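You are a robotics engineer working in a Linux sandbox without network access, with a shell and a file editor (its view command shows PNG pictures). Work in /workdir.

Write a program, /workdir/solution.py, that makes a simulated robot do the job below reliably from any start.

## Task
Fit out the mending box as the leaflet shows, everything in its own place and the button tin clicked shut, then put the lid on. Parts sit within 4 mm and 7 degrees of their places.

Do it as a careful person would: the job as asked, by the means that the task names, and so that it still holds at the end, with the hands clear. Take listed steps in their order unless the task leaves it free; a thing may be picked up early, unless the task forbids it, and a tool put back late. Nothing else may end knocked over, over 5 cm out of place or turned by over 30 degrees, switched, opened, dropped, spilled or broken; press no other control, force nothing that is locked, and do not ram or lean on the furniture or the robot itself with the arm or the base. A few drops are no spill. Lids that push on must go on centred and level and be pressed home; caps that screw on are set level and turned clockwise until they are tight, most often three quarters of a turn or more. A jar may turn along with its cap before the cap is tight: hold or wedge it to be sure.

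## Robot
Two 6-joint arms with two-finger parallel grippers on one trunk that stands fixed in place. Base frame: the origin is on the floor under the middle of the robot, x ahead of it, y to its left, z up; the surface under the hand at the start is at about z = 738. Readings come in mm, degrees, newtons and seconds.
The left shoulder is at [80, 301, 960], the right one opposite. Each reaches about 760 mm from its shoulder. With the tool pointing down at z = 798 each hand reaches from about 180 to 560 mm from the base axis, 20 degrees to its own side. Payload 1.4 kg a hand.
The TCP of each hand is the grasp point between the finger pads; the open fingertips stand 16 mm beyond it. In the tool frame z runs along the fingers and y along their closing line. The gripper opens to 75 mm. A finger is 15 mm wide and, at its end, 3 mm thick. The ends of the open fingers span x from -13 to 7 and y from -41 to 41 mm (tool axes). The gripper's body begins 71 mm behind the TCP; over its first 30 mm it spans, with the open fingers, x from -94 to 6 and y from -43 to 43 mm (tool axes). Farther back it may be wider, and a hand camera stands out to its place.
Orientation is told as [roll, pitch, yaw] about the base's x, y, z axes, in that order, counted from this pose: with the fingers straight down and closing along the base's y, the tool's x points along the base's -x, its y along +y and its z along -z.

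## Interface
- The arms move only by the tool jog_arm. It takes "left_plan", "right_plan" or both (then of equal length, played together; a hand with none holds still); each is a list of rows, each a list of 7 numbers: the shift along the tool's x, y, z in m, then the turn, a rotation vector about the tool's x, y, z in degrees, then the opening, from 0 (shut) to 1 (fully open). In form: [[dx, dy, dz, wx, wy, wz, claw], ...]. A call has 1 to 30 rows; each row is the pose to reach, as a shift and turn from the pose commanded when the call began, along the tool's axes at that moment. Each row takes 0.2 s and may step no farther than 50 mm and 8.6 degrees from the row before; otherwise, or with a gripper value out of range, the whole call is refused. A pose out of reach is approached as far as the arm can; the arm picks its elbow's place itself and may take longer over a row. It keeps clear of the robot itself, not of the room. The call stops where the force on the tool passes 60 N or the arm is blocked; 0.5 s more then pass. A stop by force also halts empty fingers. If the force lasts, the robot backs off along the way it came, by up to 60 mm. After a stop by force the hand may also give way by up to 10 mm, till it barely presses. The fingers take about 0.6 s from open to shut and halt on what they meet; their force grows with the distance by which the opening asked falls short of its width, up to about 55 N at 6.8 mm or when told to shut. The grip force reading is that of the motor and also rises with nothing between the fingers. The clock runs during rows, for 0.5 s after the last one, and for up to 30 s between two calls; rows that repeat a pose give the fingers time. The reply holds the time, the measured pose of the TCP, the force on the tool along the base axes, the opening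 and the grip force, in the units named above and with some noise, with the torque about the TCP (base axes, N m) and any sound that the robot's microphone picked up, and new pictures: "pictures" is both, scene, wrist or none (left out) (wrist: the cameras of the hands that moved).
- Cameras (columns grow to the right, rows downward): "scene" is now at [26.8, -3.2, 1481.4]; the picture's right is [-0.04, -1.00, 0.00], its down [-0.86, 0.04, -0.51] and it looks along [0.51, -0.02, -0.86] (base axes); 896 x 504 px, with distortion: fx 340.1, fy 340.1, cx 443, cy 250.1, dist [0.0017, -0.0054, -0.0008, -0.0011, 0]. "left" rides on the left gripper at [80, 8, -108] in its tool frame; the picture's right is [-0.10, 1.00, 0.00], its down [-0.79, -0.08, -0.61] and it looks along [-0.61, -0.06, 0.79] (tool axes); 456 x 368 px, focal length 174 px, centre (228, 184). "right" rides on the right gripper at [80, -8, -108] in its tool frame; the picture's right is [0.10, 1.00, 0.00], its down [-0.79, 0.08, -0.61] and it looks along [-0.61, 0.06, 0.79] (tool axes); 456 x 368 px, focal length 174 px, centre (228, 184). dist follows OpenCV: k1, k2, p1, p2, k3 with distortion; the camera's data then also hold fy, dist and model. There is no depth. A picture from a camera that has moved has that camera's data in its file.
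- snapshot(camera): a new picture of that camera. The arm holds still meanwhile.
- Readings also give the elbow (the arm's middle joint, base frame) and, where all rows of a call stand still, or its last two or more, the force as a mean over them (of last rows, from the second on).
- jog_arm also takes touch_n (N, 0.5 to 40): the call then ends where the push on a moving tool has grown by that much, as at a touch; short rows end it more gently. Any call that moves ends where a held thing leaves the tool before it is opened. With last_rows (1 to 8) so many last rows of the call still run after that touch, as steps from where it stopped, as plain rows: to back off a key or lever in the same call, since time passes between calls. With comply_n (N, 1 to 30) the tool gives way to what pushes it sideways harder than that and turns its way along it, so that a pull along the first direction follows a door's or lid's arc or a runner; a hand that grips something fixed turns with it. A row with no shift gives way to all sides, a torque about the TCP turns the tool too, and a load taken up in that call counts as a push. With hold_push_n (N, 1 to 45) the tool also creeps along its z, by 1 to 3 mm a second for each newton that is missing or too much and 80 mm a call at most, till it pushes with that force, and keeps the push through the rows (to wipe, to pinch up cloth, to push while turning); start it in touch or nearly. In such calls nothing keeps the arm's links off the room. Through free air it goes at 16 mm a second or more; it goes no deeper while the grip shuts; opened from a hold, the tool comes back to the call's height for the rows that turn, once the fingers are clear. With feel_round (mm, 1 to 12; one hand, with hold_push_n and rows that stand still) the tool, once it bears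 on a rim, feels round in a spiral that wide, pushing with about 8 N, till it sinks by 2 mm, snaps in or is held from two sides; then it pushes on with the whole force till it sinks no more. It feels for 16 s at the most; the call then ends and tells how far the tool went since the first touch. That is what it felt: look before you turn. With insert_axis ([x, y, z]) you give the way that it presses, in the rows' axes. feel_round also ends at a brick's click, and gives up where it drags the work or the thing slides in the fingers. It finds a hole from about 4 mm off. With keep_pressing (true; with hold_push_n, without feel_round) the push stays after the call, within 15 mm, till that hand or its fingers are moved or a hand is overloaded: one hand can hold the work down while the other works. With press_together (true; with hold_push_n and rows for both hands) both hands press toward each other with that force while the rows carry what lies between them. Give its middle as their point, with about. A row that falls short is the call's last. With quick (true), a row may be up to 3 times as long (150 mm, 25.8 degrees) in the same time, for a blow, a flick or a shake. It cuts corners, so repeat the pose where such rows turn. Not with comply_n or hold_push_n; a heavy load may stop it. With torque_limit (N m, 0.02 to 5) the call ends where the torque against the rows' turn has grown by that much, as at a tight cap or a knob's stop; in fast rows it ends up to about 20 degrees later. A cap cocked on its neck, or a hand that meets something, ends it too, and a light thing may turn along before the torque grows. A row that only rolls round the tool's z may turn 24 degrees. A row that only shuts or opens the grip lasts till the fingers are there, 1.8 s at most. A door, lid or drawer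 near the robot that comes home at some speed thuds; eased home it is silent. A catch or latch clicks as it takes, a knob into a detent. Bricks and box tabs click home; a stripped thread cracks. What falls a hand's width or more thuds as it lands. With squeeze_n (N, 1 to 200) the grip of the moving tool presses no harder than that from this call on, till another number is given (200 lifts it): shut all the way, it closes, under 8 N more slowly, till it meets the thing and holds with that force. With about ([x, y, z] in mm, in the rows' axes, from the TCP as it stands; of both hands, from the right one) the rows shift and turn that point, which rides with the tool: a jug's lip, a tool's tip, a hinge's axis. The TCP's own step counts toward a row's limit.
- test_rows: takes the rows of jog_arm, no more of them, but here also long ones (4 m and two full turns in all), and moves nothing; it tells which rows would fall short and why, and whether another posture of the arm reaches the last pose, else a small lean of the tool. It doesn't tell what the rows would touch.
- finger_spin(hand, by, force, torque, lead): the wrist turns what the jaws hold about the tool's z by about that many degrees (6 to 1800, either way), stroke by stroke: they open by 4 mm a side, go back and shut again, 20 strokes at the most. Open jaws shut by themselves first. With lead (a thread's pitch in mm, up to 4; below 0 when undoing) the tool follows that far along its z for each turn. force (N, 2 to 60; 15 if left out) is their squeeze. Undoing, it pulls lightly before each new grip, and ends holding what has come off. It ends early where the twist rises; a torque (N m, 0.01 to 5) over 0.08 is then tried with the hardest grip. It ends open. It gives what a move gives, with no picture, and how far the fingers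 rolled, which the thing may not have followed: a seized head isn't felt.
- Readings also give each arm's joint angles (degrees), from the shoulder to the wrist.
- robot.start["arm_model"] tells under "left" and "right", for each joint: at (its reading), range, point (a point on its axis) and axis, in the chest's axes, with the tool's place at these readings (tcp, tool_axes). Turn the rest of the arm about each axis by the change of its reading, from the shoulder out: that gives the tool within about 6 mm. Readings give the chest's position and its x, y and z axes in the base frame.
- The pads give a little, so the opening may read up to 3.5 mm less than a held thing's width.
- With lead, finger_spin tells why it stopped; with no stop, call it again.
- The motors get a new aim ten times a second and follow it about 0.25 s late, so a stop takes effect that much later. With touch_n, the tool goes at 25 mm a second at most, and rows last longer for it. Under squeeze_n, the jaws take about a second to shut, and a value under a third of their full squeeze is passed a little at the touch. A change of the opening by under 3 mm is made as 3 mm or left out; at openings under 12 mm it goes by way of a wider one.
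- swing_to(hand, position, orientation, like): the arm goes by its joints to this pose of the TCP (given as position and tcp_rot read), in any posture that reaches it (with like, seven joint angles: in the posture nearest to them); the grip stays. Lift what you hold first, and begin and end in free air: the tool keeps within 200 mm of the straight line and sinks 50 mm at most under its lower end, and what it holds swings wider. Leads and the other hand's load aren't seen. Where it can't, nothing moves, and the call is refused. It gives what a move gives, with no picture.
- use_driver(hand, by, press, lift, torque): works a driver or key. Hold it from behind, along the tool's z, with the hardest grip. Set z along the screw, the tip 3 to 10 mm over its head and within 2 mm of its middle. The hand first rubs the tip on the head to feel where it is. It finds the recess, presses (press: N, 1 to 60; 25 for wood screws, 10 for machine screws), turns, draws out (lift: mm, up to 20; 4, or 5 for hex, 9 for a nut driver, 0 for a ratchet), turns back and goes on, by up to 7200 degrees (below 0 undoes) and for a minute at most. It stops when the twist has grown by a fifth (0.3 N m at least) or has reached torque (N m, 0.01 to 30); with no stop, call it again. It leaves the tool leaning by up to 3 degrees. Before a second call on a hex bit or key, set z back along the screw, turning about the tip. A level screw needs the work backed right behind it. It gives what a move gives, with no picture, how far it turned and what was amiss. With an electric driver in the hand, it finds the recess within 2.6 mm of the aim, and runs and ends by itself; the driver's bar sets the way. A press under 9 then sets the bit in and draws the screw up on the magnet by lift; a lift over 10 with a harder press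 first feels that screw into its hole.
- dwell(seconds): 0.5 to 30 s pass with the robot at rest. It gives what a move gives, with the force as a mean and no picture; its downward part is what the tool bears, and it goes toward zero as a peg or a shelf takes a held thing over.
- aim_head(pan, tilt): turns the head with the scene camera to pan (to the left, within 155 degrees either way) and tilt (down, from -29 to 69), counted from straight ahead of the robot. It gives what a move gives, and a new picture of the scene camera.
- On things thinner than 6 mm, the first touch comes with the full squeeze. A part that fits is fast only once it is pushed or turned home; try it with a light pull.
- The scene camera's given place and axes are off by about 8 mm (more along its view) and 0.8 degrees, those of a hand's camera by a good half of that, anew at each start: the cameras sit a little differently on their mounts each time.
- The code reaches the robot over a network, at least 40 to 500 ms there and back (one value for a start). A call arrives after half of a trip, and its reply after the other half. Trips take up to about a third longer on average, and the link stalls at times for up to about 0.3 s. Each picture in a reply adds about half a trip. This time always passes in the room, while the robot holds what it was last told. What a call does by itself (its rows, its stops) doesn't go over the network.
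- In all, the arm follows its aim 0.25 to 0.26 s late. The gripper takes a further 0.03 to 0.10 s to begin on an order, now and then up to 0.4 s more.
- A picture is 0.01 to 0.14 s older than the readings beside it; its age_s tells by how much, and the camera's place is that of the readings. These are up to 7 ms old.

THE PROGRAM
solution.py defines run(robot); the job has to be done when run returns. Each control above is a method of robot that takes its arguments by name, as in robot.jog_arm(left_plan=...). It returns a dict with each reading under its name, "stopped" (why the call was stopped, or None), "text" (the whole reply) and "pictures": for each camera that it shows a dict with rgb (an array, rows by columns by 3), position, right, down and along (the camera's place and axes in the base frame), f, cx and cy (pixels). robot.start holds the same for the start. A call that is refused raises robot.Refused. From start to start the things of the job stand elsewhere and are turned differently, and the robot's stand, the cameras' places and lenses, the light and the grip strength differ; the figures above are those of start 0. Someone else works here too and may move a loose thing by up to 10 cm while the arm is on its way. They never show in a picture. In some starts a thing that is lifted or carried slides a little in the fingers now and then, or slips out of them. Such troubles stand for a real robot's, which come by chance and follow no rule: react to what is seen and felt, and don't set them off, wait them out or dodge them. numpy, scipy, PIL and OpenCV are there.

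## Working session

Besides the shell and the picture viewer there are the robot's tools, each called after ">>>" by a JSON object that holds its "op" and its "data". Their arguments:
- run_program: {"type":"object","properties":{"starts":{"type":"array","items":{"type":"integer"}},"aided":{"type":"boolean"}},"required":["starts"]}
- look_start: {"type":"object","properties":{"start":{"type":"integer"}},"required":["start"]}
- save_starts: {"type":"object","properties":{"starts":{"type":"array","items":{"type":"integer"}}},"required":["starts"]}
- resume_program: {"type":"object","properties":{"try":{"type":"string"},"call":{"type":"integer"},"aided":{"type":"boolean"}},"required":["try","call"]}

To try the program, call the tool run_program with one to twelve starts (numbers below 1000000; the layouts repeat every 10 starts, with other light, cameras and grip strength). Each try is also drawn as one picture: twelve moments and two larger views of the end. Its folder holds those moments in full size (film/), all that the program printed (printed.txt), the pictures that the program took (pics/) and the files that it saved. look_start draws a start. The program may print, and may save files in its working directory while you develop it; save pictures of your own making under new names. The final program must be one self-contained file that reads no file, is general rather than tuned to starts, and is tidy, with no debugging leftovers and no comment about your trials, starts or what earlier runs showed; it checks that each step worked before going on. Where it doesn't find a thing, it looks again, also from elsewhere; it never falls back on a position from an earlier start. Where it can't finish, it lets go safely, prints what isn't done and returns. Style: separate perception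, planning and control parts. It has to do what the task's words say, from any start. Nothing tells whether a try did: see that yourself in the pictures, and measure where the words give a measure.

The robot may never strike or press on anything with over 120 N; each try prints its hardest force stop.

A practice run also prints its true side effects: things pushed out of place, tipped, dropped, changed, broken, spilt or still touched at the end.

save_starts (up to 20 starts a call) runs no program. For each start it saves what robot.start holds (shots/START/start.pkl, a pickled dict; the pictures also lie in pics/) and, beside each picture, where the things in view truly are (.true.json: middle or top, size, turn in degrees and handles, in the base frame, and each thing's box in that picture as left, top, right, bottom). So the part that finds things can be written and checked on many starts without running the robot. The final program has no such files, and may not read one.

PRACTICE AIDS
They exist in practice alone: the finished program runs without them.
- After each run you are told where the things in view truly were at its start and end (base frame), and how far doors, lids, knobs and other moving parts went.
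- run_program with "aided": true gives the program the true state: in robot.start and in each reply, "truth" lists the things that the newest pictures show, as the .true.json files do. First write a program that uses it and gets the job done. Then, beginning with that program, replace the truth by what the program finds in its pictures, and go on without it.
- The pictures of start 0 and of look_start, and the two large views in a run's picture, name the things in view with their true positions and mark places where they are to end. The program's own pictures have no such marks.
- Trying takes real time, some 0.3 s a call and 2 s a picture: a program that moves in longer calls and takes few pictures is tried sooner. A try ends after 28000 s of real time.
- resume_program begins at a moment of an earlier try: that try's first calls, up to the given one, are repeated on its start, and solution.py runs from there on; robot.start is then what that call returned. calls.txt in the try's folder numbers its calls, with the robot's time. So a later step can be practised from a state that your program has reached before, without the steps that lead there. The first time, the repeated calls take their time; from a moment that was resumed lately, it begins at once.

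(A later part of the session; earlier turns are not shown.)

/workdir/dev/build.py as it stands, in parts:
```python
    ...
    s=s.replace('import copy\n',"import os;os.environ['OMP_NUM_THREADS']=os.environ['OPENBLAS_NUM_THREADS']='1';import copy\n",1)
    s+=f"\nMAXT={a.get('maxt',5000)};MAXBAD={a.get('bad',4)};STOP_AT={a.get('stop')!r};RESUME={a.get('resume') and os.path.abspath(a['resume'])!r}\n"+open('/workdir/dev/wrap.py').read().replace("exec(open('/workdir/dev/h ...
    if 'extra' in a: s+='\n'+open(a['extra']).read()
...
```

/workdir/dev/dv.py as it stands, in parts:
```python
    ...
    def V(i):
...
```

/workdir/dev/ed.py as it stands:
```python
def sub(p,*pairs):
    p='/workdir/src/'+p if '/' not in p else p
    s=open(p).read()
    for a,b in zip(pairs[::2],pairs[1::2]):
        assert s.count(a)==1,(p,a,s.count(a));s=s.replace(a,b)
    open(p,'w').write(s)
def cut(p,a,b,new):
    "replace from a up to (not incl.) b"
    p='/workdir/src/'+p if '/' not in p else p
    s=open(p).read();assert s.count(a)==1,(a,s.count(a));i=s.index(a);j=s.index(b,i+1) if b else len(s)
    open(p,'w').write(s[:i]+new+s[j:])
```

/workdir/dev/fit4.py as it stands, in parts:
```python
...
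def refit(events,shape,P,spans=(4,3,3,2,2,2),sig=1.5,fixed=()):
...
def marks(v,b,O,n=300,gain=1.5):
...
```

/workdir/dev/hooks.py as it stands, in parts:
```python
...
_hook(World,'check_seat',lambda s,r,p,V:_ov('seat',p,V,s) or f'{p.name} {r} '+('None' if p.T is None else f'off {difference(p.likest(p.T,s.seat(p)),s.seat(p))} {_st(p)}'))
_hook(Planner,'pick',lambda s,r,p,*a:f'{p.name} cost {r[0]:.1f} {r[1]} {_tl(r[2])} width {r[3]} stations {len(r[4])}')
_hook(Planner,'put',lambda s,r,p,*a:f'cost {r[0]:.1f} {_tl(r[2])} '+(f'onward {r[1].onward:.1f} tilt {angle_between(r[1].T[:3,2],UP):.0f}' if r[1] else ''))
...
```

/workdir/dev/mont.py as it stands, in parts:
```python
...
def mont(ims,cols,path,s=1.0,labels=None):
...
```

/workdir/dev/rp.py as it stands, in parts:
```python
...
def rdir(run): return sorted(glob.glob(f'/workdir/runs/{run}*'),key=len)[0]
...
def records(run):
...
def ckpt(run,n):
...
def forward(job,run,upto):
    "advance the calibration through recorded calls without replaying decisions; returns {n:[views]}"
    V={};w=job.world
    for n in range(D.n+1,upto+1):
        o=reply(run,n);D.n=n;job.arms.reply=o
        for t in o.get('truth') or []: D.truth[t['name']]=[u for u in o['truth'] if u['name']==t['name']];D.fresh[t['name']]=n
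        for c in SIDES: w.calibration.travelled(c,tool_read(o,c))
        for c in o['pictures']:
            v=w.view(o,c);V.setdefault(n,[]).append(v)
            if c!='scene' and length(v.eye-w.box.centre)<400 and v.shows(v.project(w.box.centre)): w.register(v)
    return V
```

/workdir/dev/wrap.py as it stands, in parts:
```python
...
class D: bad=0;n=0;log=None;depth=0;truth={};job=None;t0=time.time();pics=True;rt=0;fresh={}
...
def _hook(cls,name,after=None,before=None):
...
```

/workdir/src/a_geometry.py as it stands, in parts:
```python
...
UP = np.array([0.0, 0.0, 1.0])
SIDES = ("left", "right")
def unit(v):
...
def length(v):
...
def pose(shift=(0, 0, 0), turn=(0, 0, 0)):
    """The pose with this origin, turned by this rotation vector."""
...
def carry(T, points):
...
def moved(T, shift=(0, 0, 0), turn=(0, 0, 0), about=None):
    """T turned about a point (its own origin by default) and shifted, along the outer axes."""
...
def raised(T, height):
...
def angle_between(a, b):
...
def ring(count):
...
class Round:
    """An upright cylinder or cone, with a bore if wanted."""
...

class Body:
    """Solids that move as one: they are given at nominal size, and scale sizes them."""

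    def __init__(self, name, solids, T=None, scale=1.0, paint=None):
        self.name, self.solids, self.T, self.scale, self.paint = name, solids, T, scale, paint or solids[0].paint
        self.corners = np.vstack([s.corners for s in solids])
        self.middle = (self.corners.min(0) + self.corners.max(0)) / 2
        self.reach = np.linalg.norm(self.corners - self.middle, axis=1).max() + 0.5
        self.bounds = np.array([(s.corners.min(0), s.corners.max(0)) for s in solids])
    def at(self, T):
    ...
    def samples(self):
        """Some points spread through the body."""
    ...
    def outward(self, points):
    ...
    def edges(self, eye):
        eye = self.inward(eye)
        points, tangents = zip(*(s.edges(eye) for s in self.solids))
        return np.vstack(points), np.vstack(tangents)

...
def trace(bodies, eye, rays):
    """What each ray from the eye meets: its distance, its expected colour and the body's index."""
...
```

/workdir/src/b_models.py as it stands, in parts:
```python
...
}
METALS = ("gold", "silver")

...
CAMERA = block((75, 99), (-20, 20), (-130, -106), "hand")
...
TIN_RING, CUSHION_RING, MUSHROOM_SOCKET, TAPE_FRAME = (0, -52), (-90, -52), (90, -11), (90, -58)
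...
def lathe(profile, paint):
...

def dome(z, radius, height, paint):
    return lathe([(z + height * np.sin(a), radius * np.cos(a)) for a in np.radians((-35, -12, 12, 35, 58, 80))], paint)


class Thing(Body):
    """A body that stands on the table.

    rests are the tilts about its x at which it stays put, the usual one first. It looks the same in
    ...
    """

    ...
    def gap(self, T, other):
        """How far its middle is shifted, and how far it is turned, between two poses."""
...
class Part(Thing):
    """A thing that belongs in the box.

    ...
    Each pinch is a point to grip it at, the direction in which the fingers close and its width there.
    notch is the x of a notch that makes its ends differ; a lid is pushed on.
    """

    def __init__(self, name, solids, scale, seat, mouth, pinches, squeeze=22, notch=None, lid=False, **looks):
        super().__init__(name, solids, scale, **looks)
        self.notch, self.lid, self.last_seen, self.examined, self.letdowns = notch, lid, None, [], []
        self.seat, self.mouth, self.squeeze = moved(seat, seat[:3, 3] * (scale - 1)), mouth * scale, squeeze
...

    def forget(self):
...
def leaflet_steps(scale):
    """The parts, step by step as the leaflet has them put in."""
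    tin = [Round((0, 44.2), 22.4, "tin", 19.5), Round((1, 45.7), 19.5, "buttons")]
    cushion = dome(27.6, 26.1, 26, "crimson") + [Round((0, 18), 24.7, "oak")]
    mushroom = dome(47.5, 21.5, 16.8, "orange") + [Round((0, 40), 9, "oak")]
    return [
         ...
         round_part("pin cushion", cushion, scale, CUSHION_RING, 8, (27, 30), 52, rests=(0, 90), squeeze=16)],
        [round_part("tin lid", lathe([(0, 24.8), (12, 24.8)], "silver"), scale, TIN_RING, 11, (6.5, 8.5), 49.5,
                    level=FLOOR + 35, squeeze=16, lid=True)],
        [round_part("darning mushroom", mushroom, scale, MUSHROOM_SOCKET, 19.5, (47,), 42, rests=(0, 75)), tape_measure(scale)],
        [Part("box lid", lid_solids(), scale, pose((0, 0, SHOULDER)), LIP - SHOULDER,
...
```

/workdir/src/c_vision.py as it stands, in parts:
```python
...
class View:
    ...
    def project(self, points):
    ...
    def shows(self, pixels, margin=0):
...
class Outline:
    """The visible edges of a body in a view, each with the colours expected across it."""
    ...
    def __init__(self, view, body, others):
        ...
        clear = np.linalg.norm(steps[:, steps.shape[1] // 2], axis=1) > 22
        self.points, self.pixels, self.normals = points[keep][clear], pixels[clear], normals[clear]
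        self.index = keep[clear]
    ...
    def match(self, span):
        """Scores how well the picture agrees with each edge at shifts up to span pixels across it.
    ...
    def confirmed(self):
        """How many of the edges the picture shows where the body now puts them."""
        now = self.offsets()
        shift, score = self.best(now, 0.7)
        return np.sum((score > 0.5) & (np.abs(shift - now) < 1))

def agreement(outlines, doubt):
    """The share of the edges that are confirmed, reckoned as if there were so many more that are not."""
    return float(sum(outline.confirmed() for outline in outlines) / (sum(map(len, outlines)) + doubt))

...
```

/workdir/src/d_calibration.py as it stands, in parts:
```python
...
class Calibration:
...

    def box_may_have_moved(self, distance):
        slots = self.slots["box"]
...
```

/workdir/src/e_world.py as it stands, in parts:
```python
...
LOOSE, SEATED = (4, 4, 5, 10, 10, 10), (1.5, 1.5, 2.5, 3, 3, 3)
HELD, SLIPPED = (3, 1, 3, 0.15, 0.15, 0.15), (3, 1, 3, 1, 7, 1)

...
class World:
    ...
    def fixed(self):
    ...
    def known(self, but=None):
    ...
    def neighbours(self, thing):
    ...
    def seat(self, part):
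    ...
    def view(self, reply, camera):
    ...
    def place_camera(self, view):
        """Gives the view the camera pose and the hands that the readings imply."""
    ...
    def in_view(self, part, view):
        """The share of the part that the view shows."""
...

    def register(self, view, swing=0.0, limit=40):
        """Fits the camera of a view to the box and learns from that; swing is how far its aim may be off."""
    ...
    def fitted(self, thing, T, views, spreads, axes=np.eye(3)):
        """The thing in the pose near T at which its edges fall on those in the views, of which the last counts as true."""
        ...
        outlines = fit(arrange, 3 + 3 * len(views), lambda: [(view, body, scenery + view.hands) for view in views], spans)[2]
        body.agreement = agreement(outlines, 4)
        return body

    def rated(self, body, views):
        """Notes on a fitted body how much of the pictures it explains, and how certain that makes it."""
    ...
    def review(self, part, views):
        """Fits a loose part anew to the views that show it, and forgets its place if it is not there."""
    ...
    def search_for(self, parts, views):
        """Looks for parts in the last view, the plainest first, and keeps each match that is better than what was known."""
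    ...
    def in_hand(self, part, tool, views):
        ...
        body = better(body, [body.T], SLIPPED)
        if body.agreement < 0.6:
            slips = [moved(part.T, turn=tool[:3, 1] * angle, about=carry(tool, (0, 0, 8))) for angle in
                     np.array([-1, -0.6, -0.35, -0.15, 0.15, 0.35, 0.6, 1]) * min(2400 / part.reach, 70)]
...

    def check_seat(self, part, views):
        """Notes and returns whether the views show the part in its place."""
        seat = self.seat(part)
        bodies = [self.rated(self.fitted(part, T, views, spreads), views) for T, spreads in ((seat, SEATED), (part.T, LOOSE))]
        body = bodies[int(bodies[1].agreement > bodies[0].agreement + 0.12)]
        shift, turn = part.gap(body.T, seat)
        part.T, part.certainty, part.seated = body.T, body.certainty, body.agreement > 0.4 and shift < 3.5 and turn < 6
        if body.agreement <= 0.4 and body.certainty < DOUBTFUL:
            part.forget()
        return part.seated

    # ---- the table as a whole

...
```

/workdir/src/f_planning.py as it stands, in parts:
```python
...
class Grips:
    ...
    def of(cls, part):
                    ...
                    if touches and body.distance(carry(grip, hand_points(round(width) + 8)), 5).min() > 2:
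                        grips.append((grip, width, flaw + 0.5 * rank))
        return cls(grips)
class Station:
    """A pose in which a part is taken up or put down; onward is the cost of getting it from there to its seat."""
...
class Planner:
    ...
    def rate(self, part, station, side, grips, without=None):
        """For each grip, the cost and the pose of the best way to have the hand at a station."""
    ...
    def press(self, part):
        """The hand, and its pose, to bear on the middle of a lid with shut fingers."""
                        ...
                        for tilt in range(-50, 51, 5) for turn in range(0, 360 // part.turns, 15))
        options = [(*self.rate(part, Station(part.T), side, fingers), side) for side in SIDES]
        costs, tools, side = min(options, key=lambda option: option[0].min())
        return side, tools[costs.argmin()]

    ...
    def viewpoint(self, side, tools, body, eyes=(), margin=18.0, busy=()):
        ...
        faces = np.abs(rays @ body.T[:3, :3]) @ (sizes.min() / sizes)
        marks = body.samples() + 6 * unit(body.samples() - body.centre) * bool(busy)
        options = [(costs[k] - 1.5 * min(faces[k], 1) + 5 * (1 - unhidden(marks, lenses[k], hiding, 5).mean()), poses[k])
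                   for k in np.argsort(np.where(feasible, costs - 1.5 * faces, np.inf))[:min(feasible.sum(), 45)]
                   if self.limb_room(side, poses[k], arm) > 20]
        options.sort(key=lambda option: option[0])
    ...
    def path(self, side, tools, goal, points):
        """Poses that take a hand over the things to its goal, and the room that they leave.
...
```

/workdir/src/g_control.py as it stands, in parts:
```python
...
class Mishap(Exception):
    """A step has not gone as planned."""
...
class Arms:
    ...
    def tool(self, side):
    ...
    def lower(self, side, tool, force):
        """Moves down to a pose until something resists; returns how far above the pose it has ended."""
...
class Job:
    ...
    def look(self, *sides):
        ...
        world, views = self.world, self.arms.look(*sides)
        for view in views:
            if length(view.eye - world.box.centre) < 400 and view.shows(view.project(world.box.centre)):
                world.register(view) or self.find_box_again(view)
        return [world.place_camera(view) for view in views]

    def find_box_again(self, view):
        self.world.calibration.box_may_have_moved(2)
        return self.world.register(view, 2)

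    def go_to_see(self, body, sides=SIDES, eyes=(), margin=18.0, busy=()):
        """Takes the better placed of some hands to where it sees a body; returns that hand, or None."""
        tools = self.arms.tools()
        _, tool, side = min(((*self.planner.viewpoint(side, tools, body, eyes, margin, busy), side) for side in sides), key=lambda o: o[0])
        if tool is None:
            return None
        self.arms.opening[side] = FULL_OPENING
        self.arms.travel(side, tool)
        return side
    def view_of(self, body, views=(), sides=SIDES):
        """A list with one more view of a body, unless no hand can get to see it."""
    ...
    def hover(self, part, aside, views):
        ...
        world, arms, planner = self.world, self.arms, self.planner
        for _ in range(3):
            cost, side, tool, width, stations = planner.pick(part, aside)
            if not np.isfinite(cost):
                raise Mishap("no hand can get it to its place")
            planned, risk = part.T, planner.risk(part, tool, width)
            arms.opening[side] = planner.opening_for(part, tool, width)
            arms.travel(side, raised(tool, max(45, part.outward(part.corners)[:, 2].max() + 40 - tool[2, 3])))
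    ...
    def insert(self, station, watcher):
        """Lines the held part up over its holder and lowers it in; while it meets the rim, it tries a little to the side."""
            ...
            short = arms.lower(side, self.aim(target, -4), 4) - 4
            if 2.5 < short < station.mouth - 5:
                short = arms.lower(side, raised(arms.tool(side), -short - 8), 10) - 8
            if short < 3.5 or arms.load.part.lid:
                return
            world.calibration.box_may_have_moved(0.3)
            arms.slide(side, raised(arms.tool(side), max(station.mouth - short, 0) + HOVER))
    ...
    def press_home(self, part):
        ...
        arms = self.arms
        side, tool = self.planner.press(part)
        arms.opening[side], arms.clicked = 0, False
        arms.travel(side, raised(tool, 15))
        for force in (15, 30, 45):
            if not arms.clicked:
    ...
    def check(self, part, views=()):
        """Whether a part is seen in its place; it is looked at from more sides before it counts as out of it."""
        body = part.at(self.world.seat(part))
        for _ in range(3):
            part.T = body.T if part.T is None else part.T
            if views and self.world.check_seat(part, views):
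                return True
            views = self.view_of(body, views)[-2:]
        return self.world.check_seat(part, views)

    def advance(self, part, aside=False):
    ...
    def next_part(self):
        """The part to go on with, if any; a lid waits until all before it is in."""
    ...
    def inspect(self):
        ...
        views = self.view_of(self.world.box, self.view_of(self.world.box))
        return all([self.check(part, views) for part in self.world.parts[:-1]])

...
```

View /workdir/v/m.png

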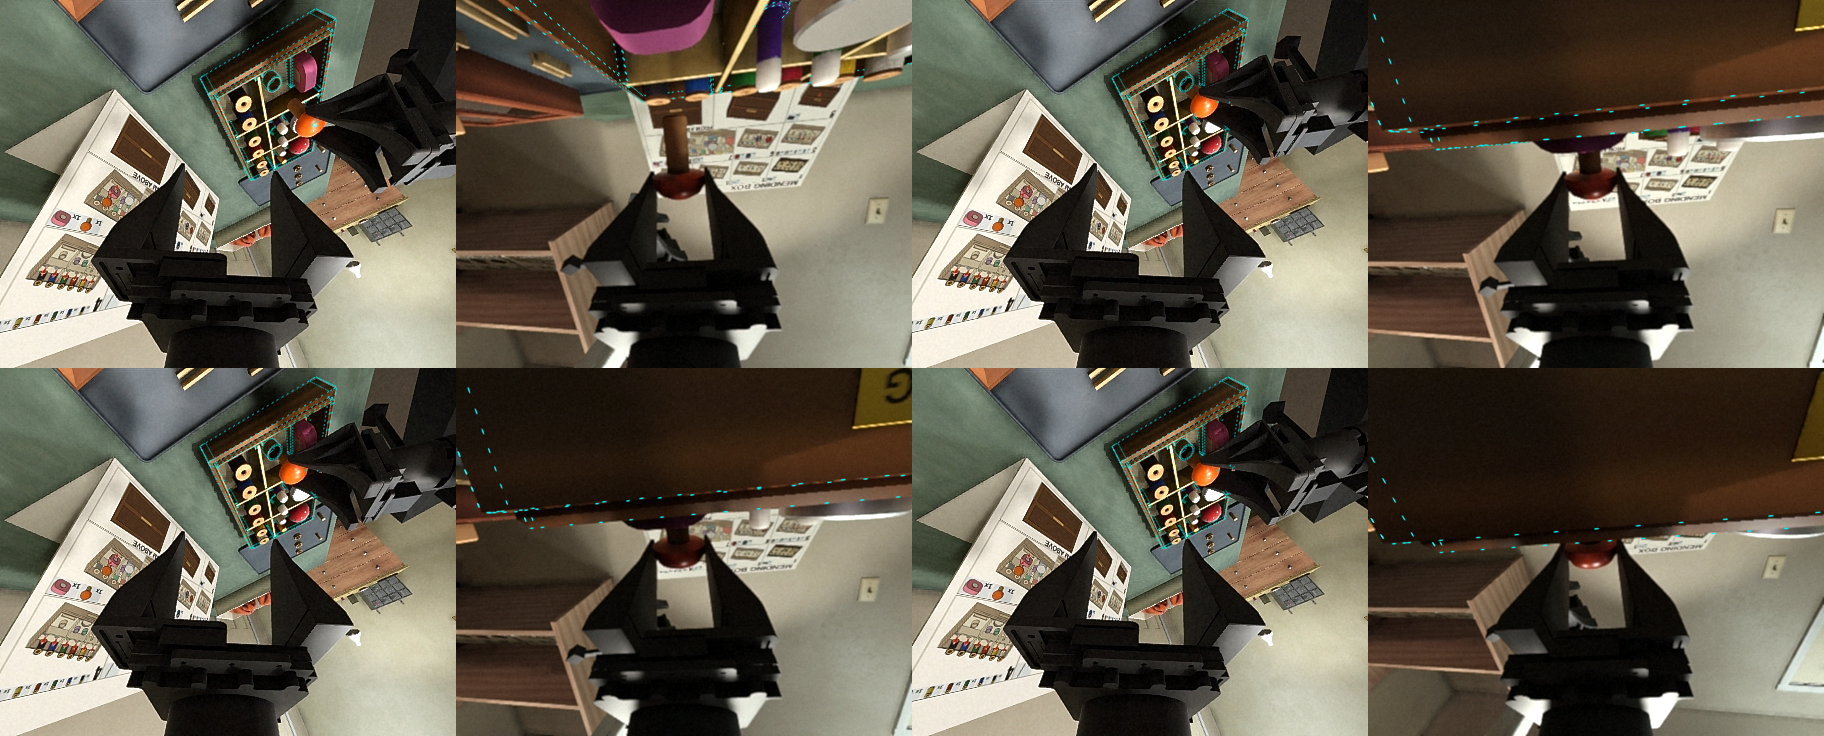

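```bash
cd /workdir && python - <<'E'
import sys;sys.path.insert(0,'dev')
from ed import *
sub('src/a_geometry.py','''class Body:''','''class Oval:
    """An upright ellipsoid of revolution."""

    def __init__(self, z, radius, height, paint):
        self.middle, self.radii, self.paint, self.reach = UP * z, np.array([radius, radius, height]), paint, max(radius, height)
        self.corners = self.middle + self.radii * np.vstack([ring(12) * np.cos(a) + UP * np.sin(a) for a in np.radians(range(-75, 76, 25))])

    def edges(self, eye):
        """Its outline as seen from the eye."""
        eye = (eye - self.middle) / self.radii
        across = unit(np.cross(eye, (1e-3, 0, 1)))
        spokes, square = ring(32)[:, :2] @ [across, np.cross(unit(eye), across)], max(eye @ eye, 1)
        return self.middle + self.radii * (eye / square + spokes * np.sqrt(1 - 1 / square)), unit(self.radii * np.cross(eye, spokes))

    def hit(self, eye, rays):
        eye, rays = (eye - self.middle) / self.radii, rays / self.radii
        a, b = (rays * rays).sum(1), rays @ eye
        square = b * b - a * (eye @ eye - 1)
        t = (-b - np.sqrt(square.clip(0))) / a
        return np.where((square > 0) & (t > 0), t, np.inf), unit((eye + t[:, None] * rays) / self.radii)

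    def distance(self, points):
        scaled = (points - self.middle) / self.radii
        return (np.linalg.norm(scaled, axis=-1) - 1) / np.linalg.norm(unit(scaled) / self.radii, axis=-1).clip(1 / self.reach)


class Body:''')
cut('src/b_models.py','def dome(','class Thing(','')
sub('src/b_models.py','dome(27.6, 26.1, 26, "crimson") + [Round','[Oval(27.6, 26.1, 26, "crimson"), Round','dome(47.5, 21.5, 16.8, "orange") + [Round','[Oval(47.5, 21.5, 16.8, "orange"), Round')
E
cat > /tmp/b.py <<'E'
exec(open('/workdir/dev/rp.py').read());exec(open('/workdir/dev/fit4.py').read())
D.log=open('/dev/null','w');VS=1.5
def P_(n,name): return [p for p in ckpt('016',n).world.parts if p.name==name][0]
def ev(ck,name,ns,T=None,cen=None):
    job=ckpt('016',ck);w=job.world;V=forward(job,'016',max(ns));p=[p for p in w.parts if p.name==name][0]
    if isinstance(T,int): T=P_(T,name).T
    T=p.T if T is None else T
    if cen is not None: T=moved(T,np.array(cen)-p.at(T).centre)
    VV=[v for n in ns for v in V[n]];b=w.fitted(p,T,VV,LOOSE);return (b,VV,w.fixed()+w.known(p))
E={'c':[ev(476,'pin cushion',(478,480,482,485),cen=(543,414,776)),ev(476,'pin cushion',(491,),506,(391.2,118.8,851)),ev(476,'pin cushion',(493,),506,(390.5,118.7,795.5)),ev(476,'pin cushion',(500,502,506),506)],
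't':[ev(506,'button tin',(510,512,515),cen=(510,280.5,772)),ev(506,'button tin',(521,),530,(358.6,31.6,851.8)),ev(506,'button tin',(523,),530,(359.8,31.3,791)),ev(506,'button tin',(530,),530)],
'l':[ev(530,'tin lid',(533,535,538)),ev(530,'tin lid',(544,),cen=(362,33.7,832.6)),ev(530,'tin lid',(546,),cen=(360.3,34.7,812.6)),ev(530,'tin lid',(570,),570)],
}
job=ckpt('016',786);w=job.world;V=forward(job,'016',795);p=w.parts[-3];VV=[V[n][-1] for n in(788,790,792,795)];w.search_for([p],VV[:1]);w.review(p,VV[:2]);w.review(p,VV);print(p.centre,p.certainty)
E['m']=[(p.at(p.T),VV,w.fixed()+w.known(p))]
job=ckpt('016',687);w=job.world;V=forward(job,'016',700);p=w.parts[-3];VV=[V[n][-1] for n in(692,694,697,700)];p.forget();w.search_for([p],VV[:1]);w.review(p,VV);print(p.centre,p.certainty)
E['m']+=[(p.at(p.T),VV,w.fixed()+w.known(p)),ev(687,'darning mushroom',(707,),813,(368.7,-68.2,859.9))]
E['m'].append(ev(570,'darning mushroom',(572,574,577),pose(turn=(-8,6,0)),(451.5,367,781)))
S={'c':(lambda p,b:[Oval(p.z,p.r,p.h,'crimson'),Round((0,p.hb),(p.r0,p.r1),'oak')],dict(z=27.6,r=26.1,h=26,hb=18,r0=24.7,r1=24.7)),
'm':(lambda p,b:[Oval(p.z,p.r,p.h,'orange'),Round((0,40),(p.r0,p.r1),'oak')],dict(z=47.5,r=21.5,h=16,r0=9,r1=9)),
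't':(lambda p,b:[Round((0,p.h),p.r,'tin',p.b),Round((1,p.h2),p.b,'buttons')],dict(h=44.2,r=22.4,b=19.5,h2=45.7)),
'l':(lambda p,b:[Round((0,p.h),p.r,'silver'),Round((0,p.h0),p.r0,'silver')],dict(h=12.6,r=24.8,h0=2,r0=26))}
ims=[]
for k in sys.argv[1]:
    so=sys.stdout;sys.stdout=io.StringIO();E2=refit(E[k],*S[k],sig=2.5);o=sys.stdout.getvalue();sys.stdout=so;print(o.strip().split('\n')[-1])
    ims+=[marks(v,b,O,180,1.5) for b,VV,O in E2 for v in VV][-10:]
mont(ims,10,'/workdir/v/m.png')
E
python /tmp/b.py cmlt
```

```text
[500.4 252.3 764.6] 0.4227187215403427
[506.4 227.5 764.9] 0.3789855435636989
2 571 inl 0.433 {'z': 27.14, 'r': 26.3, 'h': 26.83, 'hb': 17.26, 'r0': 25.34, 'r1': 25.59}
2 629 inl 0.483 {'z': 48.04, 'r': 21.24, 'h': 15.73, 'r0': 8.9, 'r1': 9.31}
2 483 inl 0.505 {'h': 11.95, 'r': 25.79, 'h0': 1.62, 'r0': 26.21}
2 767 inl 0.421 {'h': 43.46, 'r': 22.78, 'b': 19.27, 'h2': 45.43}
```

View /workdir/v/m.png

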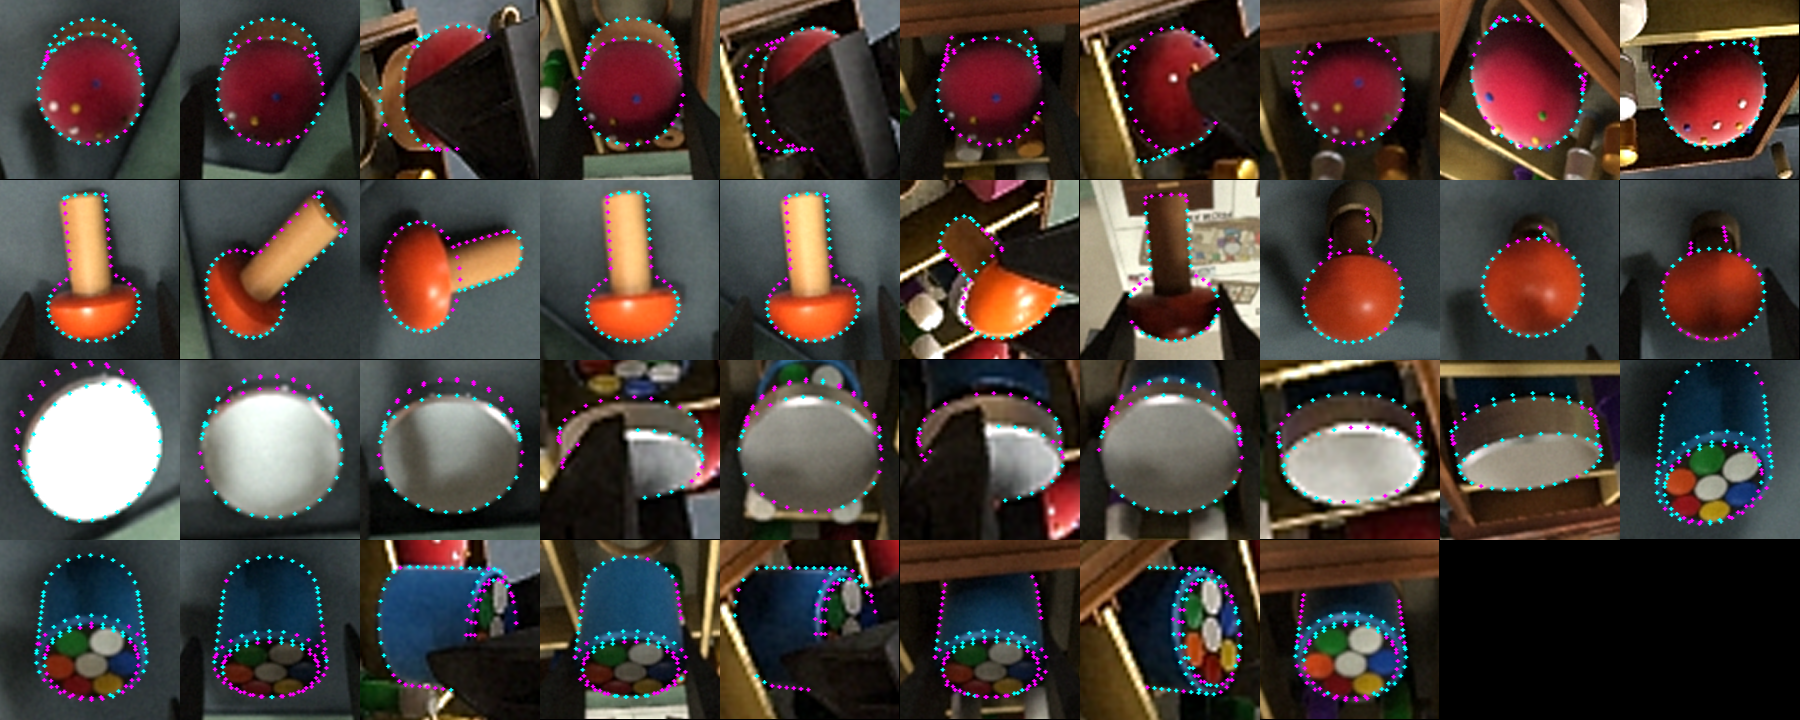

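```bash
cd /workdir && python - <<'E'
import sys;sys.path.insert(0,'dev')
from ed import *
cut('src/a_geometry.py','class Oval:','class Body:','''class Dome:
    """What lies above a height of an upright ellipsoid of revolution whose middle is at z."""

    def __init__(self, low, z, radius, height, paint):
        self.middle, self.radii, self.reach = UP * z, np.array([radius, radius, height]), max(radius, height)
        self.cut, self.paint = (low - z) / height, paint
        latitudes = np.linspace(np.arcsin(self.cut), 1.4, 5)
        self.corners = self.middle + self.radii * np.vstack([ring(12) * np.cos(a) + UP * np.sin(a) for a in latitudes])

    def edges(self, eye):
        """Its outline as seen from the eye."""
        eye = (eye - self.middle) / self.radii
        across, square = unit(np.cross(eye, (1e-3, 0, 1))), max(eye @ eye, 1)
        spokes = ring(32)[:, :2] @ [across, np.cross(unit(eye), across)]
        points = eye / square + spokes * np.sqrt(1 - 1 / square)
        above = points[:, 2] > self.cut
        return self.middle + self.radii * points[above], unit(self.radii * np.cross(eye, spokes[above]))

    def hit(self, eye, rays):
        eye, rays = (eye - self.middle) / self.radii, rays / self.radii
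        a, b = (rays * rays).sum(1), rays @ eye
        square = b * b - a * (eye @ eye - 1)
        t = (-b - np.sqrt(square.clip(0))) / a
        points = eye + t[:, None] * rays
        return np.where((square > 0) & (t > 0) & (points[:, 2] > self.cut), t, np.inf), unit(points / self.radii)

    def distance(self, points):
        scaled = (points - self.middle) / self.radii
        outside = (np.linalg.norm(scaled, axis=-1) - 1) / np.linalg.norm(unit(scaled) / self.radii, axis=-1).clip(1 / self.reach)
        return np.maximum(outside, (self.cut - scaled[..., 2]) * self.radii[2])


''')
sub('src/b_models.py','[Oval(27.6, 26.1, 26, "crimson"), Round((0, 18), 24.7, "oak")]','[Dome(17.3, 27.2, 26.25, 26.7, "crimson"), Round((0, 17.3), 25.2, "beech")]',
'[Oval(47.5, 21.5, 16.8, "orange"), Round((0, 40), 9, "oak")]','[Dome(47.8, 47.8, 21, 15.6, "orange"), Round((43, 47.8), (20, 21), "orange"), Round((0, 43), 8.9, "beech")]')
s=open('/tmp/b.py').read().replace("Oval(p.z,p.r,p.h,'crimson'),Round((0,p.hb),(p.r0,p.r1),'oak')","Dome(p.hb,p.z,p.r,p.h,'crimson'),Round((0,p.hb),(p.r0,p.r1),'beech')").replace("Oval(p.z,p.r,p.h,'orange'),Round((0,40),(p.r0,p.r1),'oak')],dict(","Dome(p.z,p.z,p.r,p.h,'orange'),Round((p.u,p.z),(p.ru,p.r),'orange'),Round((0,p.u),(p.r0,p.r1),'beech')],dict(u=43,ru=20,")
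s=s.replace("[Round((0,p.h),p.r,'silver'),Round((0,p.h0),p.r0,'silver')],dict(h=12.6,r=24.8,h0=2,r0=26)","[Round((0,p.h),(p.r0,p.r),'silver')],dict(h=12.6,r=25.5,r0=26)")
open('/tmp/b.py','w').write(s)
E
python /tmp/b.py cml
```

```text
[499.9 252.5 766. ] 0.6127238536553864
[505.8 227.3 765.9] 0.570908052330952
2 558 inl 0.439 {'z': 26.99, 'r': 26.25, 'h': 26.83, 'hb': 17.04, 'r0': 25.38, 'r1': 25.4}
2 820 inl 0.633 {'u': 42.3, 'ru': 20.75, 'z': 46.83, 'r': 21.3, 'h': 15.96, 'r0': 9.19, 'r1': 9.38}
2 368 inl 0.66 {'h': 10.91, 'r': 25.93, 'r0': 26.25}
```

```bash
cd /workdir && python - <<'E'
import sys;sys.path.insert(0,'dev')
from ed import *
sub('src/b_models.py','[Dome(47.8, 47.8, 21, 15.6, "orange"), Round((43, 47.8), (20, 21), "orange"), Round((0, 43), 8.9, "beech")]','[Dome(47.1, 47.1, 21.1, 16, "orange"), Round((42.6, 47.1), (20.6, 21.1), "orange"), Round((0, 42.6), 9.1, "beech")]',
'lathe([(0, 24.8), (12, 24.8)], "silver"), scale, TIN_RING, 11, (6.5, 8.5), 49.5','lathe([(0, 26.15), (11.2, 26), (12.6, 23)], "silver"), scale, TIN_RING, 11, (6, 8), 52',
'(47,), 42, rests=(0, 75))','(47,), 42, rests=(0, 75), squeeze=40, swivels=True)',
'notch=None, lid=False, **looks','notch=None, lid=False, swivels=False, **looks',
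'''self.notch, self.lid, self.last_seen, self.examined, self.letdowns = notch, lid, None, [], []''','''self.notch, self.lid, self.swivels = notch, lid, swivels
        self.last_seen, self.examined, self.letdowns = None, [], []''',
'a lid is pushed on.','a lid is pushed on; what swivels can turn any way in the fingers.',
'[Round((0, 44.2), 22.4, "tin", 19.5), Round((1, 45.7), 19.5, "buttons")]','[Round((0, 43.8), 22.5, "tin", 19.4), Round((1, 45.5), 19.4, "buttons")]')
sub('src/c_vision.py','''        self.points, self.pixels, self.normals =''','''        self.points, self.pixels, self.normals =''')
sub('src/a_geometry.py','''zip(*(s.edges(eye) for s in self.solids))''','''zip(*(s.edges(eye) for s in self.solids if s.paint not in MOTLEY))''')
sub('src/b_models.py','METALS = ("gold", "silver")','METALS, MOTLEY = ("gold", "silver"), ("buttons",)')
sub('src/d_calibration.py','''    def box_may_have_moved(''','''    def arm_may_be_off(self, side):
        slots = self.slots[side, "play"]
        self.covariance[slots, slots] += 8 * np.square(self.ARM_SPREADS["play"])

    def box_may_have_moved(''')
sub('src/e_world.py','''        body.agreement = agreement(outlines, 4)
''','''        body.agreement = agreement(outlines, 4)
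        body.support = (body.agreement - 0.3) * sum(map(len, outlines))
''','''        if body.agreement < 0.6:
            slips =''','''        if part.swivels:
            pinch, level = carry(body.T, part.pinches[0][0]), body.T[:3, :3].T
            starts = [moved(body.T, turn=turn, about=pinch) for turn in np.vstack([0 * UP, 9 * ring(6), 20 * ring(10)]) @ level]
            body = max((self.fitted(part, T, views, SWIVELLED, tool[:3, :3]) for T in starts), key=lambda b: b.support)
        if body.agreement < 0.6:
            slips =''',
'HELD, SLIPPED = (3, 1, 3, 0.15, 0.15, 0.15), (3, 1, 3, 1, 7, 1)','HELD, SLIPPED, SWIVELLED = (3, 1, 3, 0.15, 0.15, 0.15), (3, 1, 3, 1, 7, 1), (2, 2, 2, 6, 6, 6)')
sub('src/f_planning.py','''                        grips.append((grip, width, flaw + 0.5 * rank))''','''                        hidden = max(52 - angle_between(carry(grip, CAMERA.middle) - point, UP), 0) * part.swivels
                        grips.append((grip, width, flaw + 0.5 * rank + hidden / 10))''',
'''        marks = body.samples() + 6 * unit(body.samples() - body.centre) * bool(busy)
''','''        marks = body.samples()
        if busy:
            marks = np.vstack([marks + 6 * unit(marks - body.centre), body.outward(np.vstack([8 * ring(9), 8 * ring(9) + 12 * UP]))])
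''','''        options = [(*self.rate(part, Station(part.T), side, fingers), side) for side in SIDES]
        costs, tools, side = min(options, key=lambda option: option[0].min())
        return side, tools[costs.argmin()]''','''        options = [(*self.rate(part, Station(self.world.seat(part)), side, fingers), side) for side in SIDES]
        costs, tools, side = min(options, key=lambda option: option[0].min())
        return side, tools[costs.argmin()] if np.isfinite(costs.min()) else None''')
cut('src/g_control.py','        for view in views:\n            if length(view.eye - world.box','    def go_to_see','''        for view in views:
            if world.overlooks_box(view):
                self.take_bearing(view)
        return [world.place_camera(view) for view in views]

    def take_bearing(self, view):
        """Registers a view; if it does not fit, then either the arm is off or the box has moved."""
        world = self.world
        for distance in (0.7, 3):
            if not world.register(view, 2 * (distance > 1)):
                world.calibration.arm_may_be_off(view.camera)
                world.calibration.box_may_have_moved(distance)
                continue
            return True
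        return world.register(view, 2)

''')
sub('src/e_world.py','''    def register(self''','''    def overlooks_box(self, view):
        return view.eye[2] > self.table + 95 and length(view.eye - self.box.centre) < 480 and view.shows(view.project(self.box.centre))

    def register(self''')
sub('dev/rp.py',"length(v.eye-w.box.centre)<400 and v.shows(v.project(w.box.centre))","w.overlooks_box(v)")
E
cat > /tmp/a.py <<'E'
exec(open('/workdir/dev/rp.py').read())
D.log=open('/dev/null','w');S={}
run=sys.argv[1]
cks=sorted(int(os.path.basename(f)[2:-4]) for f in glob.glob(rdir(run)+'/ck*.pkl'))
for a,b in zip(cks,cks[1:]+[max(records(run))]):
    job=ckpt(run,a);w=job.world;V=forward(job,run,min(b,a+32));cur=job.next_part()
    R=[v for n in V for v in V[n] if v.registered]
    for VV in ([R[:2],R[-2:]] if len(R)>2 else [R] if R else []):
        for p in w.parts[:-1]:
            if p is cur or p.name==ckpt.__name__: continue
            vis=max(w.in_view(p.at(w.seat(p)),v) for v in VV)
            body=w.rated(w.fitted(p,w.seat(p),VV,SEATED),VV);g=p.gap(body.T,w.seat(p))
            S.setdefault((p.name,p.seated),[]).append((body.agreement,body.certainty,vis,*g,a))
pickle.dump(S,open(f'/tmp/seat{run}.pkl','wb'))
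E
(python /tmp/a.py 014 & python /tmp/a.py 016; wait); python - <<'E'
import pickle,numpy as np
S={}
for r in('014','016'):
    for k,v in pickle.load(open(f'/tmp/seat{r}.pkl','rb')).items(): S.setdefault(k,[]).extend(v)
for n in dict.fromkeys(k[0] for k in S):
    T,F=(np.array([x for x in S.get((n,b),[]) if x[2]>.25]).reshape(-1,6) for b in(True,False))
    print(n.ljust(18),len(T),'in agr',np.percentile(T[:,0],[0,10,50]).round(2) if len(T) else '','gap',np.percentile(T[:,3:5],[90,100],axis=0).T.ravel().round(1) if len(T) else '','| empty',len(F),np.percentile(F[:,0],[50,90,100]).round(2) if len(F) else '')
E
```

```text
long divider       31 in agr [0.77 0.84 0.93] gap [1.7 1.9 2.1 3.8] | empty 0 
short divider 1    26 in agr [0.66 0.7  0.9 ] gap [1.9 2.5 1.8 4.3] | empty 0 
short divider 2    29 in agr [0.72 0.8  0.88] gap [2.  3.  2.1 7.2] | empty 0 
white reel         27 in agr [0.2  0.66 0.82] gap [1.2 1.6 2.  3. ] | empty 3 [0.08 0.13 0.14]
yellow reel        27 in agr [0.59 0.64 0.78] gap [1.3 1.4 2.2 2.6] | empty 1 [0.18 0.18 0.18]
red reel           31 in agr [0.59 0.65 0.79] gap [1.1 1.7 2.2 2.5] | empty 0 
green reel         33 in agr [0.5  0.59 0.76] gap [1.1 1.5 1.8 3.4] | empty 0 
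black reel         24 in agr [0.25 0.71 0.78] gap [1.5 2.1 2.  3. ] | empty 0 
green needle case  23 in agr [0.26 0.49 0.71] gap [0.9 1.4 2.5 2.9] | empty 7 [0.17 0.28 0.4 ]
purple needle case 26 in agr [0.29 0.52 0.75] gap [1.2 1.6 2.  3.6] | empty 6 [0.16 0.32 0.35]
gold thimble       14 in agr [0.   0.28 0.51] gap [2.  4.4 3.3 3.8] | empty 10 [0.39 0.58 0.62]
silver thimble     13 in agr [0.32 0.48 0.6 ] gap [2.5 2.7 2.6 2.8] | empty 13 [0.36 0.48 0.6 ]
button tin         3 in agr [0.13 0.16 0.31] gap [1.3 1.4 1.7 1.7] | empty 19 [0.06 0.19 0.5 ]
pin cushion        10 in agr [0.28 0.45 0.58] gap [3.  3.  1.2 1.5] | empty 15 [0.1  0.19 0.22]
tin lid            9 in agr [0.68 0.68 0.71] gap [4.5 4.8 2.9 4.2] | empty 21 [0.17 0.41 0.69]
darning mushroom   1 in agr [0.26 0.26 0.26] gap [1.  1.  0.7 0.7] | empty 25 [0.23 0.32 0.47]
tape measure       4 in agr [0.35 0.38 0.53] gap [1.9 2.  4.2 5. ] | empty 21 [0.18 0.24 0.29]
blue reel          29 in agr [0.65 0.69 0.81] gap [1.7 3.2 2.3 3.3] | empty 0 
```

```bash
cd /workdir && python - <<'E'
import sys;sys.path.insert(0,'dev')
from ed import *
sub('src/c_vision.py','"""How many of the edges the picture shows where the body now puts them."""','"""Which of the edges the picture shows where the body now puts them."""',
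'return np.sum((score > 0.5) & (np.abs(shift - now) < 1))','return (score > 0.5) & (np.abs(shift - now) < 1)','outline.confirmed() for','outline.confirmed().sum() for')
sub('src/e_world.py','''    def check_seat(''','''    def seen_through(self, body, views):
        """The share of the edges that a body in the box would hide and that the views show all the same."""
        shown, scenery = [np.zeros(6)], self.fixed() + self.known(body)
        behind = [self.box] + [part for part in self.neighbours(body) if length(part.centre - body.centre) < body.reach]
        for view, thing in itertools.product(views, behind):
            outline = Outline(view, thing, scenery + view.hands)
            if len(outline):
                outline.match(2)
                sides = view.rays(np.vstack([outline.pixels + 1.5 * side * outline.normals for side in (-1, 1)]))
                points = thing.outward(outline.points)
                covered = (trace([body], view.eye, sides)[0].reshape(2, -1) < np.linalg.norm(points - view.eye, axis=1)).all(0)
                shown.append(outline.confirmed()[covered])
        return np.concatenate(shown).mean()

    def check_seat(''')
s=open('/tmp/a.py').read().replace("body.certainty,vis","w.seen_through(body,VV),vis");open('/tmp/a.py','w').write(s)
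E
(python /tmp/a.py 014 & python /tmp/a.py 016; wait); cat > /tmp/c.py <<'E'
import pickle,numpy as np
S={}
for r in('014','016'):
    for k,v in pickle.load(open(f'/tmp/seat{r}.pkl','rb')).items(): S.setdefault(k,[]).extend(v)
for n in dict.fromkeys(k[0] for k in S):
    T,F=(np.array([x for x in S.get((n,b),[]) if x[2]>.25]).reshape(-1,6) for b in(True,False))
    print(n.ljust(18),'thru',np.percentile(T[:,1],[50,90,100]).round(2),'diff',np.percentile(T[:,0]-T[:,1],[0,10,25,50]).round(2),'| empty',*((np.percentile(F[:,1],[0,10,50]).round(2),np.percentile(F[:,0]-F[:,1],[50,90,100]).round(2)) if len(F) else ''))
E
python /tmp/c.py
```

```text
long divider       thru [0.1  0.19 0.26] diff [0.63 0.75 0.79 0.84] | empty
short divider 1    thru [0.09 0.18 0.27] diff [0.5  0.57 0.69 0.79] | empty
short divider 2    thru [0.08 0.17 0.25] diff [0.53 0.65 0.74 0.79] | empty
white reel         thru [0.11 0.34 0.5 ] diff [0.05 0.4  0.57 0.66] | empty [0.33 0.38 0.58] [-0.51 -0.33 -0.29]
yellow reel        thru [0.1  0.31 0.34] diff [0.3  0.5  0.54 0.67] | empty [0.52 0.52 0.52] [-0.34 -0.34 -0.34]
red reel           thru [0.06 0.35 0.4 ] diff [0.29 0.41 0.54 0.63] | empty
green reel         thru [0.06 0.17 0.44] diff [0.3  0.5  0.61 0.68] | empty
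black reel         thru [0.06 0.14 0.64] diff [0.13 0.52 0.65 0.72] | empty
green needle case  thru [0.12 0.28 0.4 ] diff [0.14 0.33 0.42 0.51] | empty [0.4  0.43 0.57] [-0.28 -0.22 -0.17]
purple needle case thru [0.08 0.28 0.3 ] diff [0.09 0.43 0.5  0.58] | empty [0.06 0.14 0.59] [-0.32 -0.08 -0.01]
gold thimble       thru [0.18 0.24 0.28] diff [0.   0.14 0.21 0.32] | empty [0.47 0.48 0.63] [-0.24  0.06  0.08]
silver thimble     thru [0.22 0.25 0.42] diff [0.21 0.26 0.3  0.33] | empty [0.21 0.5  0.61] [-0.22 -0.07  0.28]
button tin         thru [0.01 0.07 0.08] diff [0.12 0.14 0.17 0.22] | empty [0.   0.   0.69] [-0.64  0.1   0.5 ]
pin cushion        thru [0.03 0.2  0.24] diff [0.26 0.44 0.47 0.5 ] | empty [0.56 0.69 0.84] [-0.69 -0.58 -0.35]
tin lid            thru [0.19 0.29 0.35] diff [0.36 0.44 0.49 0.57] | empty [0.   0.   0.59] [-0.49  0.41  0.69]
darning mushroom   thru [0. 0. 0.] diff [0.26 0.26 0.26 0.26] | empty [0.   0.25 0.73] [-0.53  0.07  0.33]
tape measure       thru [0.03 0.09 0.1 ] diff [0.29 0.34 0.41 0.53] | empty [0.   0.14 0.73] [-0.56  0.    0.1 ]
blue reel          thru [0.07 0.16 0.28] diff [0.44 0.6  0.65 0.72] | empty
```

```bash
cd /workdir && python - <<'E'
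import sys;sys.path.insert(0,'dev')
from ed import *
cut('src/e_world.py','    def check_seat(','    # ---- the table as a whole','''    def check_seat(self, part, views):
        """Notes and returns whether the views show the part in its place."""
        seat = self.seat(part)
        home, astray = self.fitted(part, seat, views, SEATED), self.fitted(part, part.T, views, LOOSE)
        body = astray if astray.agreement > home.agreement + 0.12 else home
        shown = body.agreement > max(self.seen_through(body, views) + 0.15, 0.25)
        shift, turn = part.gap(body.T, seat)
        part.T, part.seated = body.T if shown else part.T, shown and shift < 3.5 and turn < 6
        return part.seated

''')
sub('src/g_control.py','''            if 2.5 < short < station.mouth - 5:
                short = arms.lower(side, raised(arms.tool(side), -short - 8), 10) - 8
            if short < 3.5 or arms.load.part.lid:
                return
''','''            if arms.load.part.lid and short < 7:
                return
            if 2.5 < short < station.mouth - 5:
                short = arms.lower(side, raised(arms.tool(side), -short - 8), 10) - 8
            if short < 3.5:
                return
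''','''        side, tool = self.planner.press(part)
''','''        side, tool = self.planner.press(part)
        if tool is None:
            raise Mishap("no hand can press on it")
''','''        body = part.at(self.world.seat(part))
        for _ in range(3):
            part.T = body.T if part.T is None else part.T
            if views and self.world.check_seat(part, views):
                return True
            views = self.view_of(body, views)[-2:]
        return self.world.check_seat(part, views)
''','''        for _ in range(3):
            if views and self.world.check_seat(part, views[-2:]):
                return True
            views = self.view_of(part.at(self.world.seat(part)), views)
        return bool(views) and self.world.check_seat(part, views[-2:])
''','''        return all([self.check(part, views) for part in self.world.parts[:-1]])''',
'''        return all([self.check(part, views) for part in self.world.parts[:-1] if part.paint != "tin"])''')
sub('dev/hooks.py',"_hook(Planner,'pick'","_hook(World,'seen_through',lambda s,r,b,V:f'{r:.2f} agr {b.agreement:.2f}')\n_hook(Planner,'pick'")
E
python dev/build.py resume=runs/016_start3/ck530.pkl bad=3 maxt=1500
```

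```text
2433 lines
```

>>> {"op": "resume_program", "data": {"try": "016_start3", "call": 530, "aided": true}}

```text
start 3: the program ran to its end; ended at 1596 s after 132 calls; force stops 0; side effects: none; picture: runs/017_start3/film.png
truly, at the start (base frame, mm): mending box middle [407.0, 14.0, 772.0], turned -109.0 degrees; long divider middle [347.0, -236.0, 770.0], turned -16.0 degrees; short divider middle [319.0, -171.0, 770.0], turned -16.0 degrees; short divider middle [398.0, -222.0, 770.0], turned -16.0 degrees; mending box lid middle [315.0, -347.0, 781.0], turned -16.0 degrees; white thread reel middle [489.0, 215.0, 775.0], turned -105.0 degrees; yellow thread reel middle [439.0, 221.0, 775.0], turned -150.0 degrees; red thread reel middle [688.0, 293.0, 769.0], turned 36.0 degrees; green thread reel middle [524.0, 346.0, 775.0], turned -105.0 degrees; blue thread reel middle [591.0, 238.0, 775.0], turned 166.0 degrees; black thread reel middle [788.0, 337.0, 769.0], turned 4.0 degrees; gold thimble middle [382.0, 233.0, 758.0], turned 164.0 degrees; silver thimble middle [428.0, 469.0, 760.0], turned 7.0 degrees; green needle case middle [427.0, 325.0, 781.0], turned 15.0 degrees; purple needle case middle [490.0, 456.0, 781.0], turned -76.0 degrees; pin cushion middle [541.0, 411.0, 776.0], turned -105.0 degrees
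truly, at the end (base frame, mm): mending box middle [410.0, 28.0, 772.0], turned -109.0 degrees; long divider middle [429.0, 21.0, 774.0], turned 71.0 degrees; short divider middle [425.0, 71.0, 774.0], turned -19.0 degrees; short divider middle [395.0, -15.0, 774.0], turned -19.0 degrees; mending box lid middle [406.0, 12.0, 826.0], turned 70.0 degrees; white thread reel middle [498.0, 115.0, 779.0], turned -143.0 degrees; yellow thread reel middle [484.0, 76.0, 779.0], turned 115.0 degrees; red thread reel middle [468.0, 30.0, 779.0], turned -54.0 degrees; green thread reel middle [454.0, -10.0, 779.0], turned 58.0 degrees; blue thread reel middle [437.0, -56.0, 779.0], turned 52.0 degrees; black thread reel middle [424.0, -96.0, 779.0], turned 34.0 degrees; gold thimble middle [444.0, 134.0, 794.0], turned -47.0 degrees; silver thimble middle [430.0, 96.0, 794.0], turned -64.0 degrees; green needle case middle [414.0, 48.0, 785.0], turned 96.0 degrees; purple needle case middle [401.0, 10.0, 785.0], turned -53.0 degrees; pin cushion middle [391.0, 131.0, 781.0], turned -129.0 degrees
stopped
```

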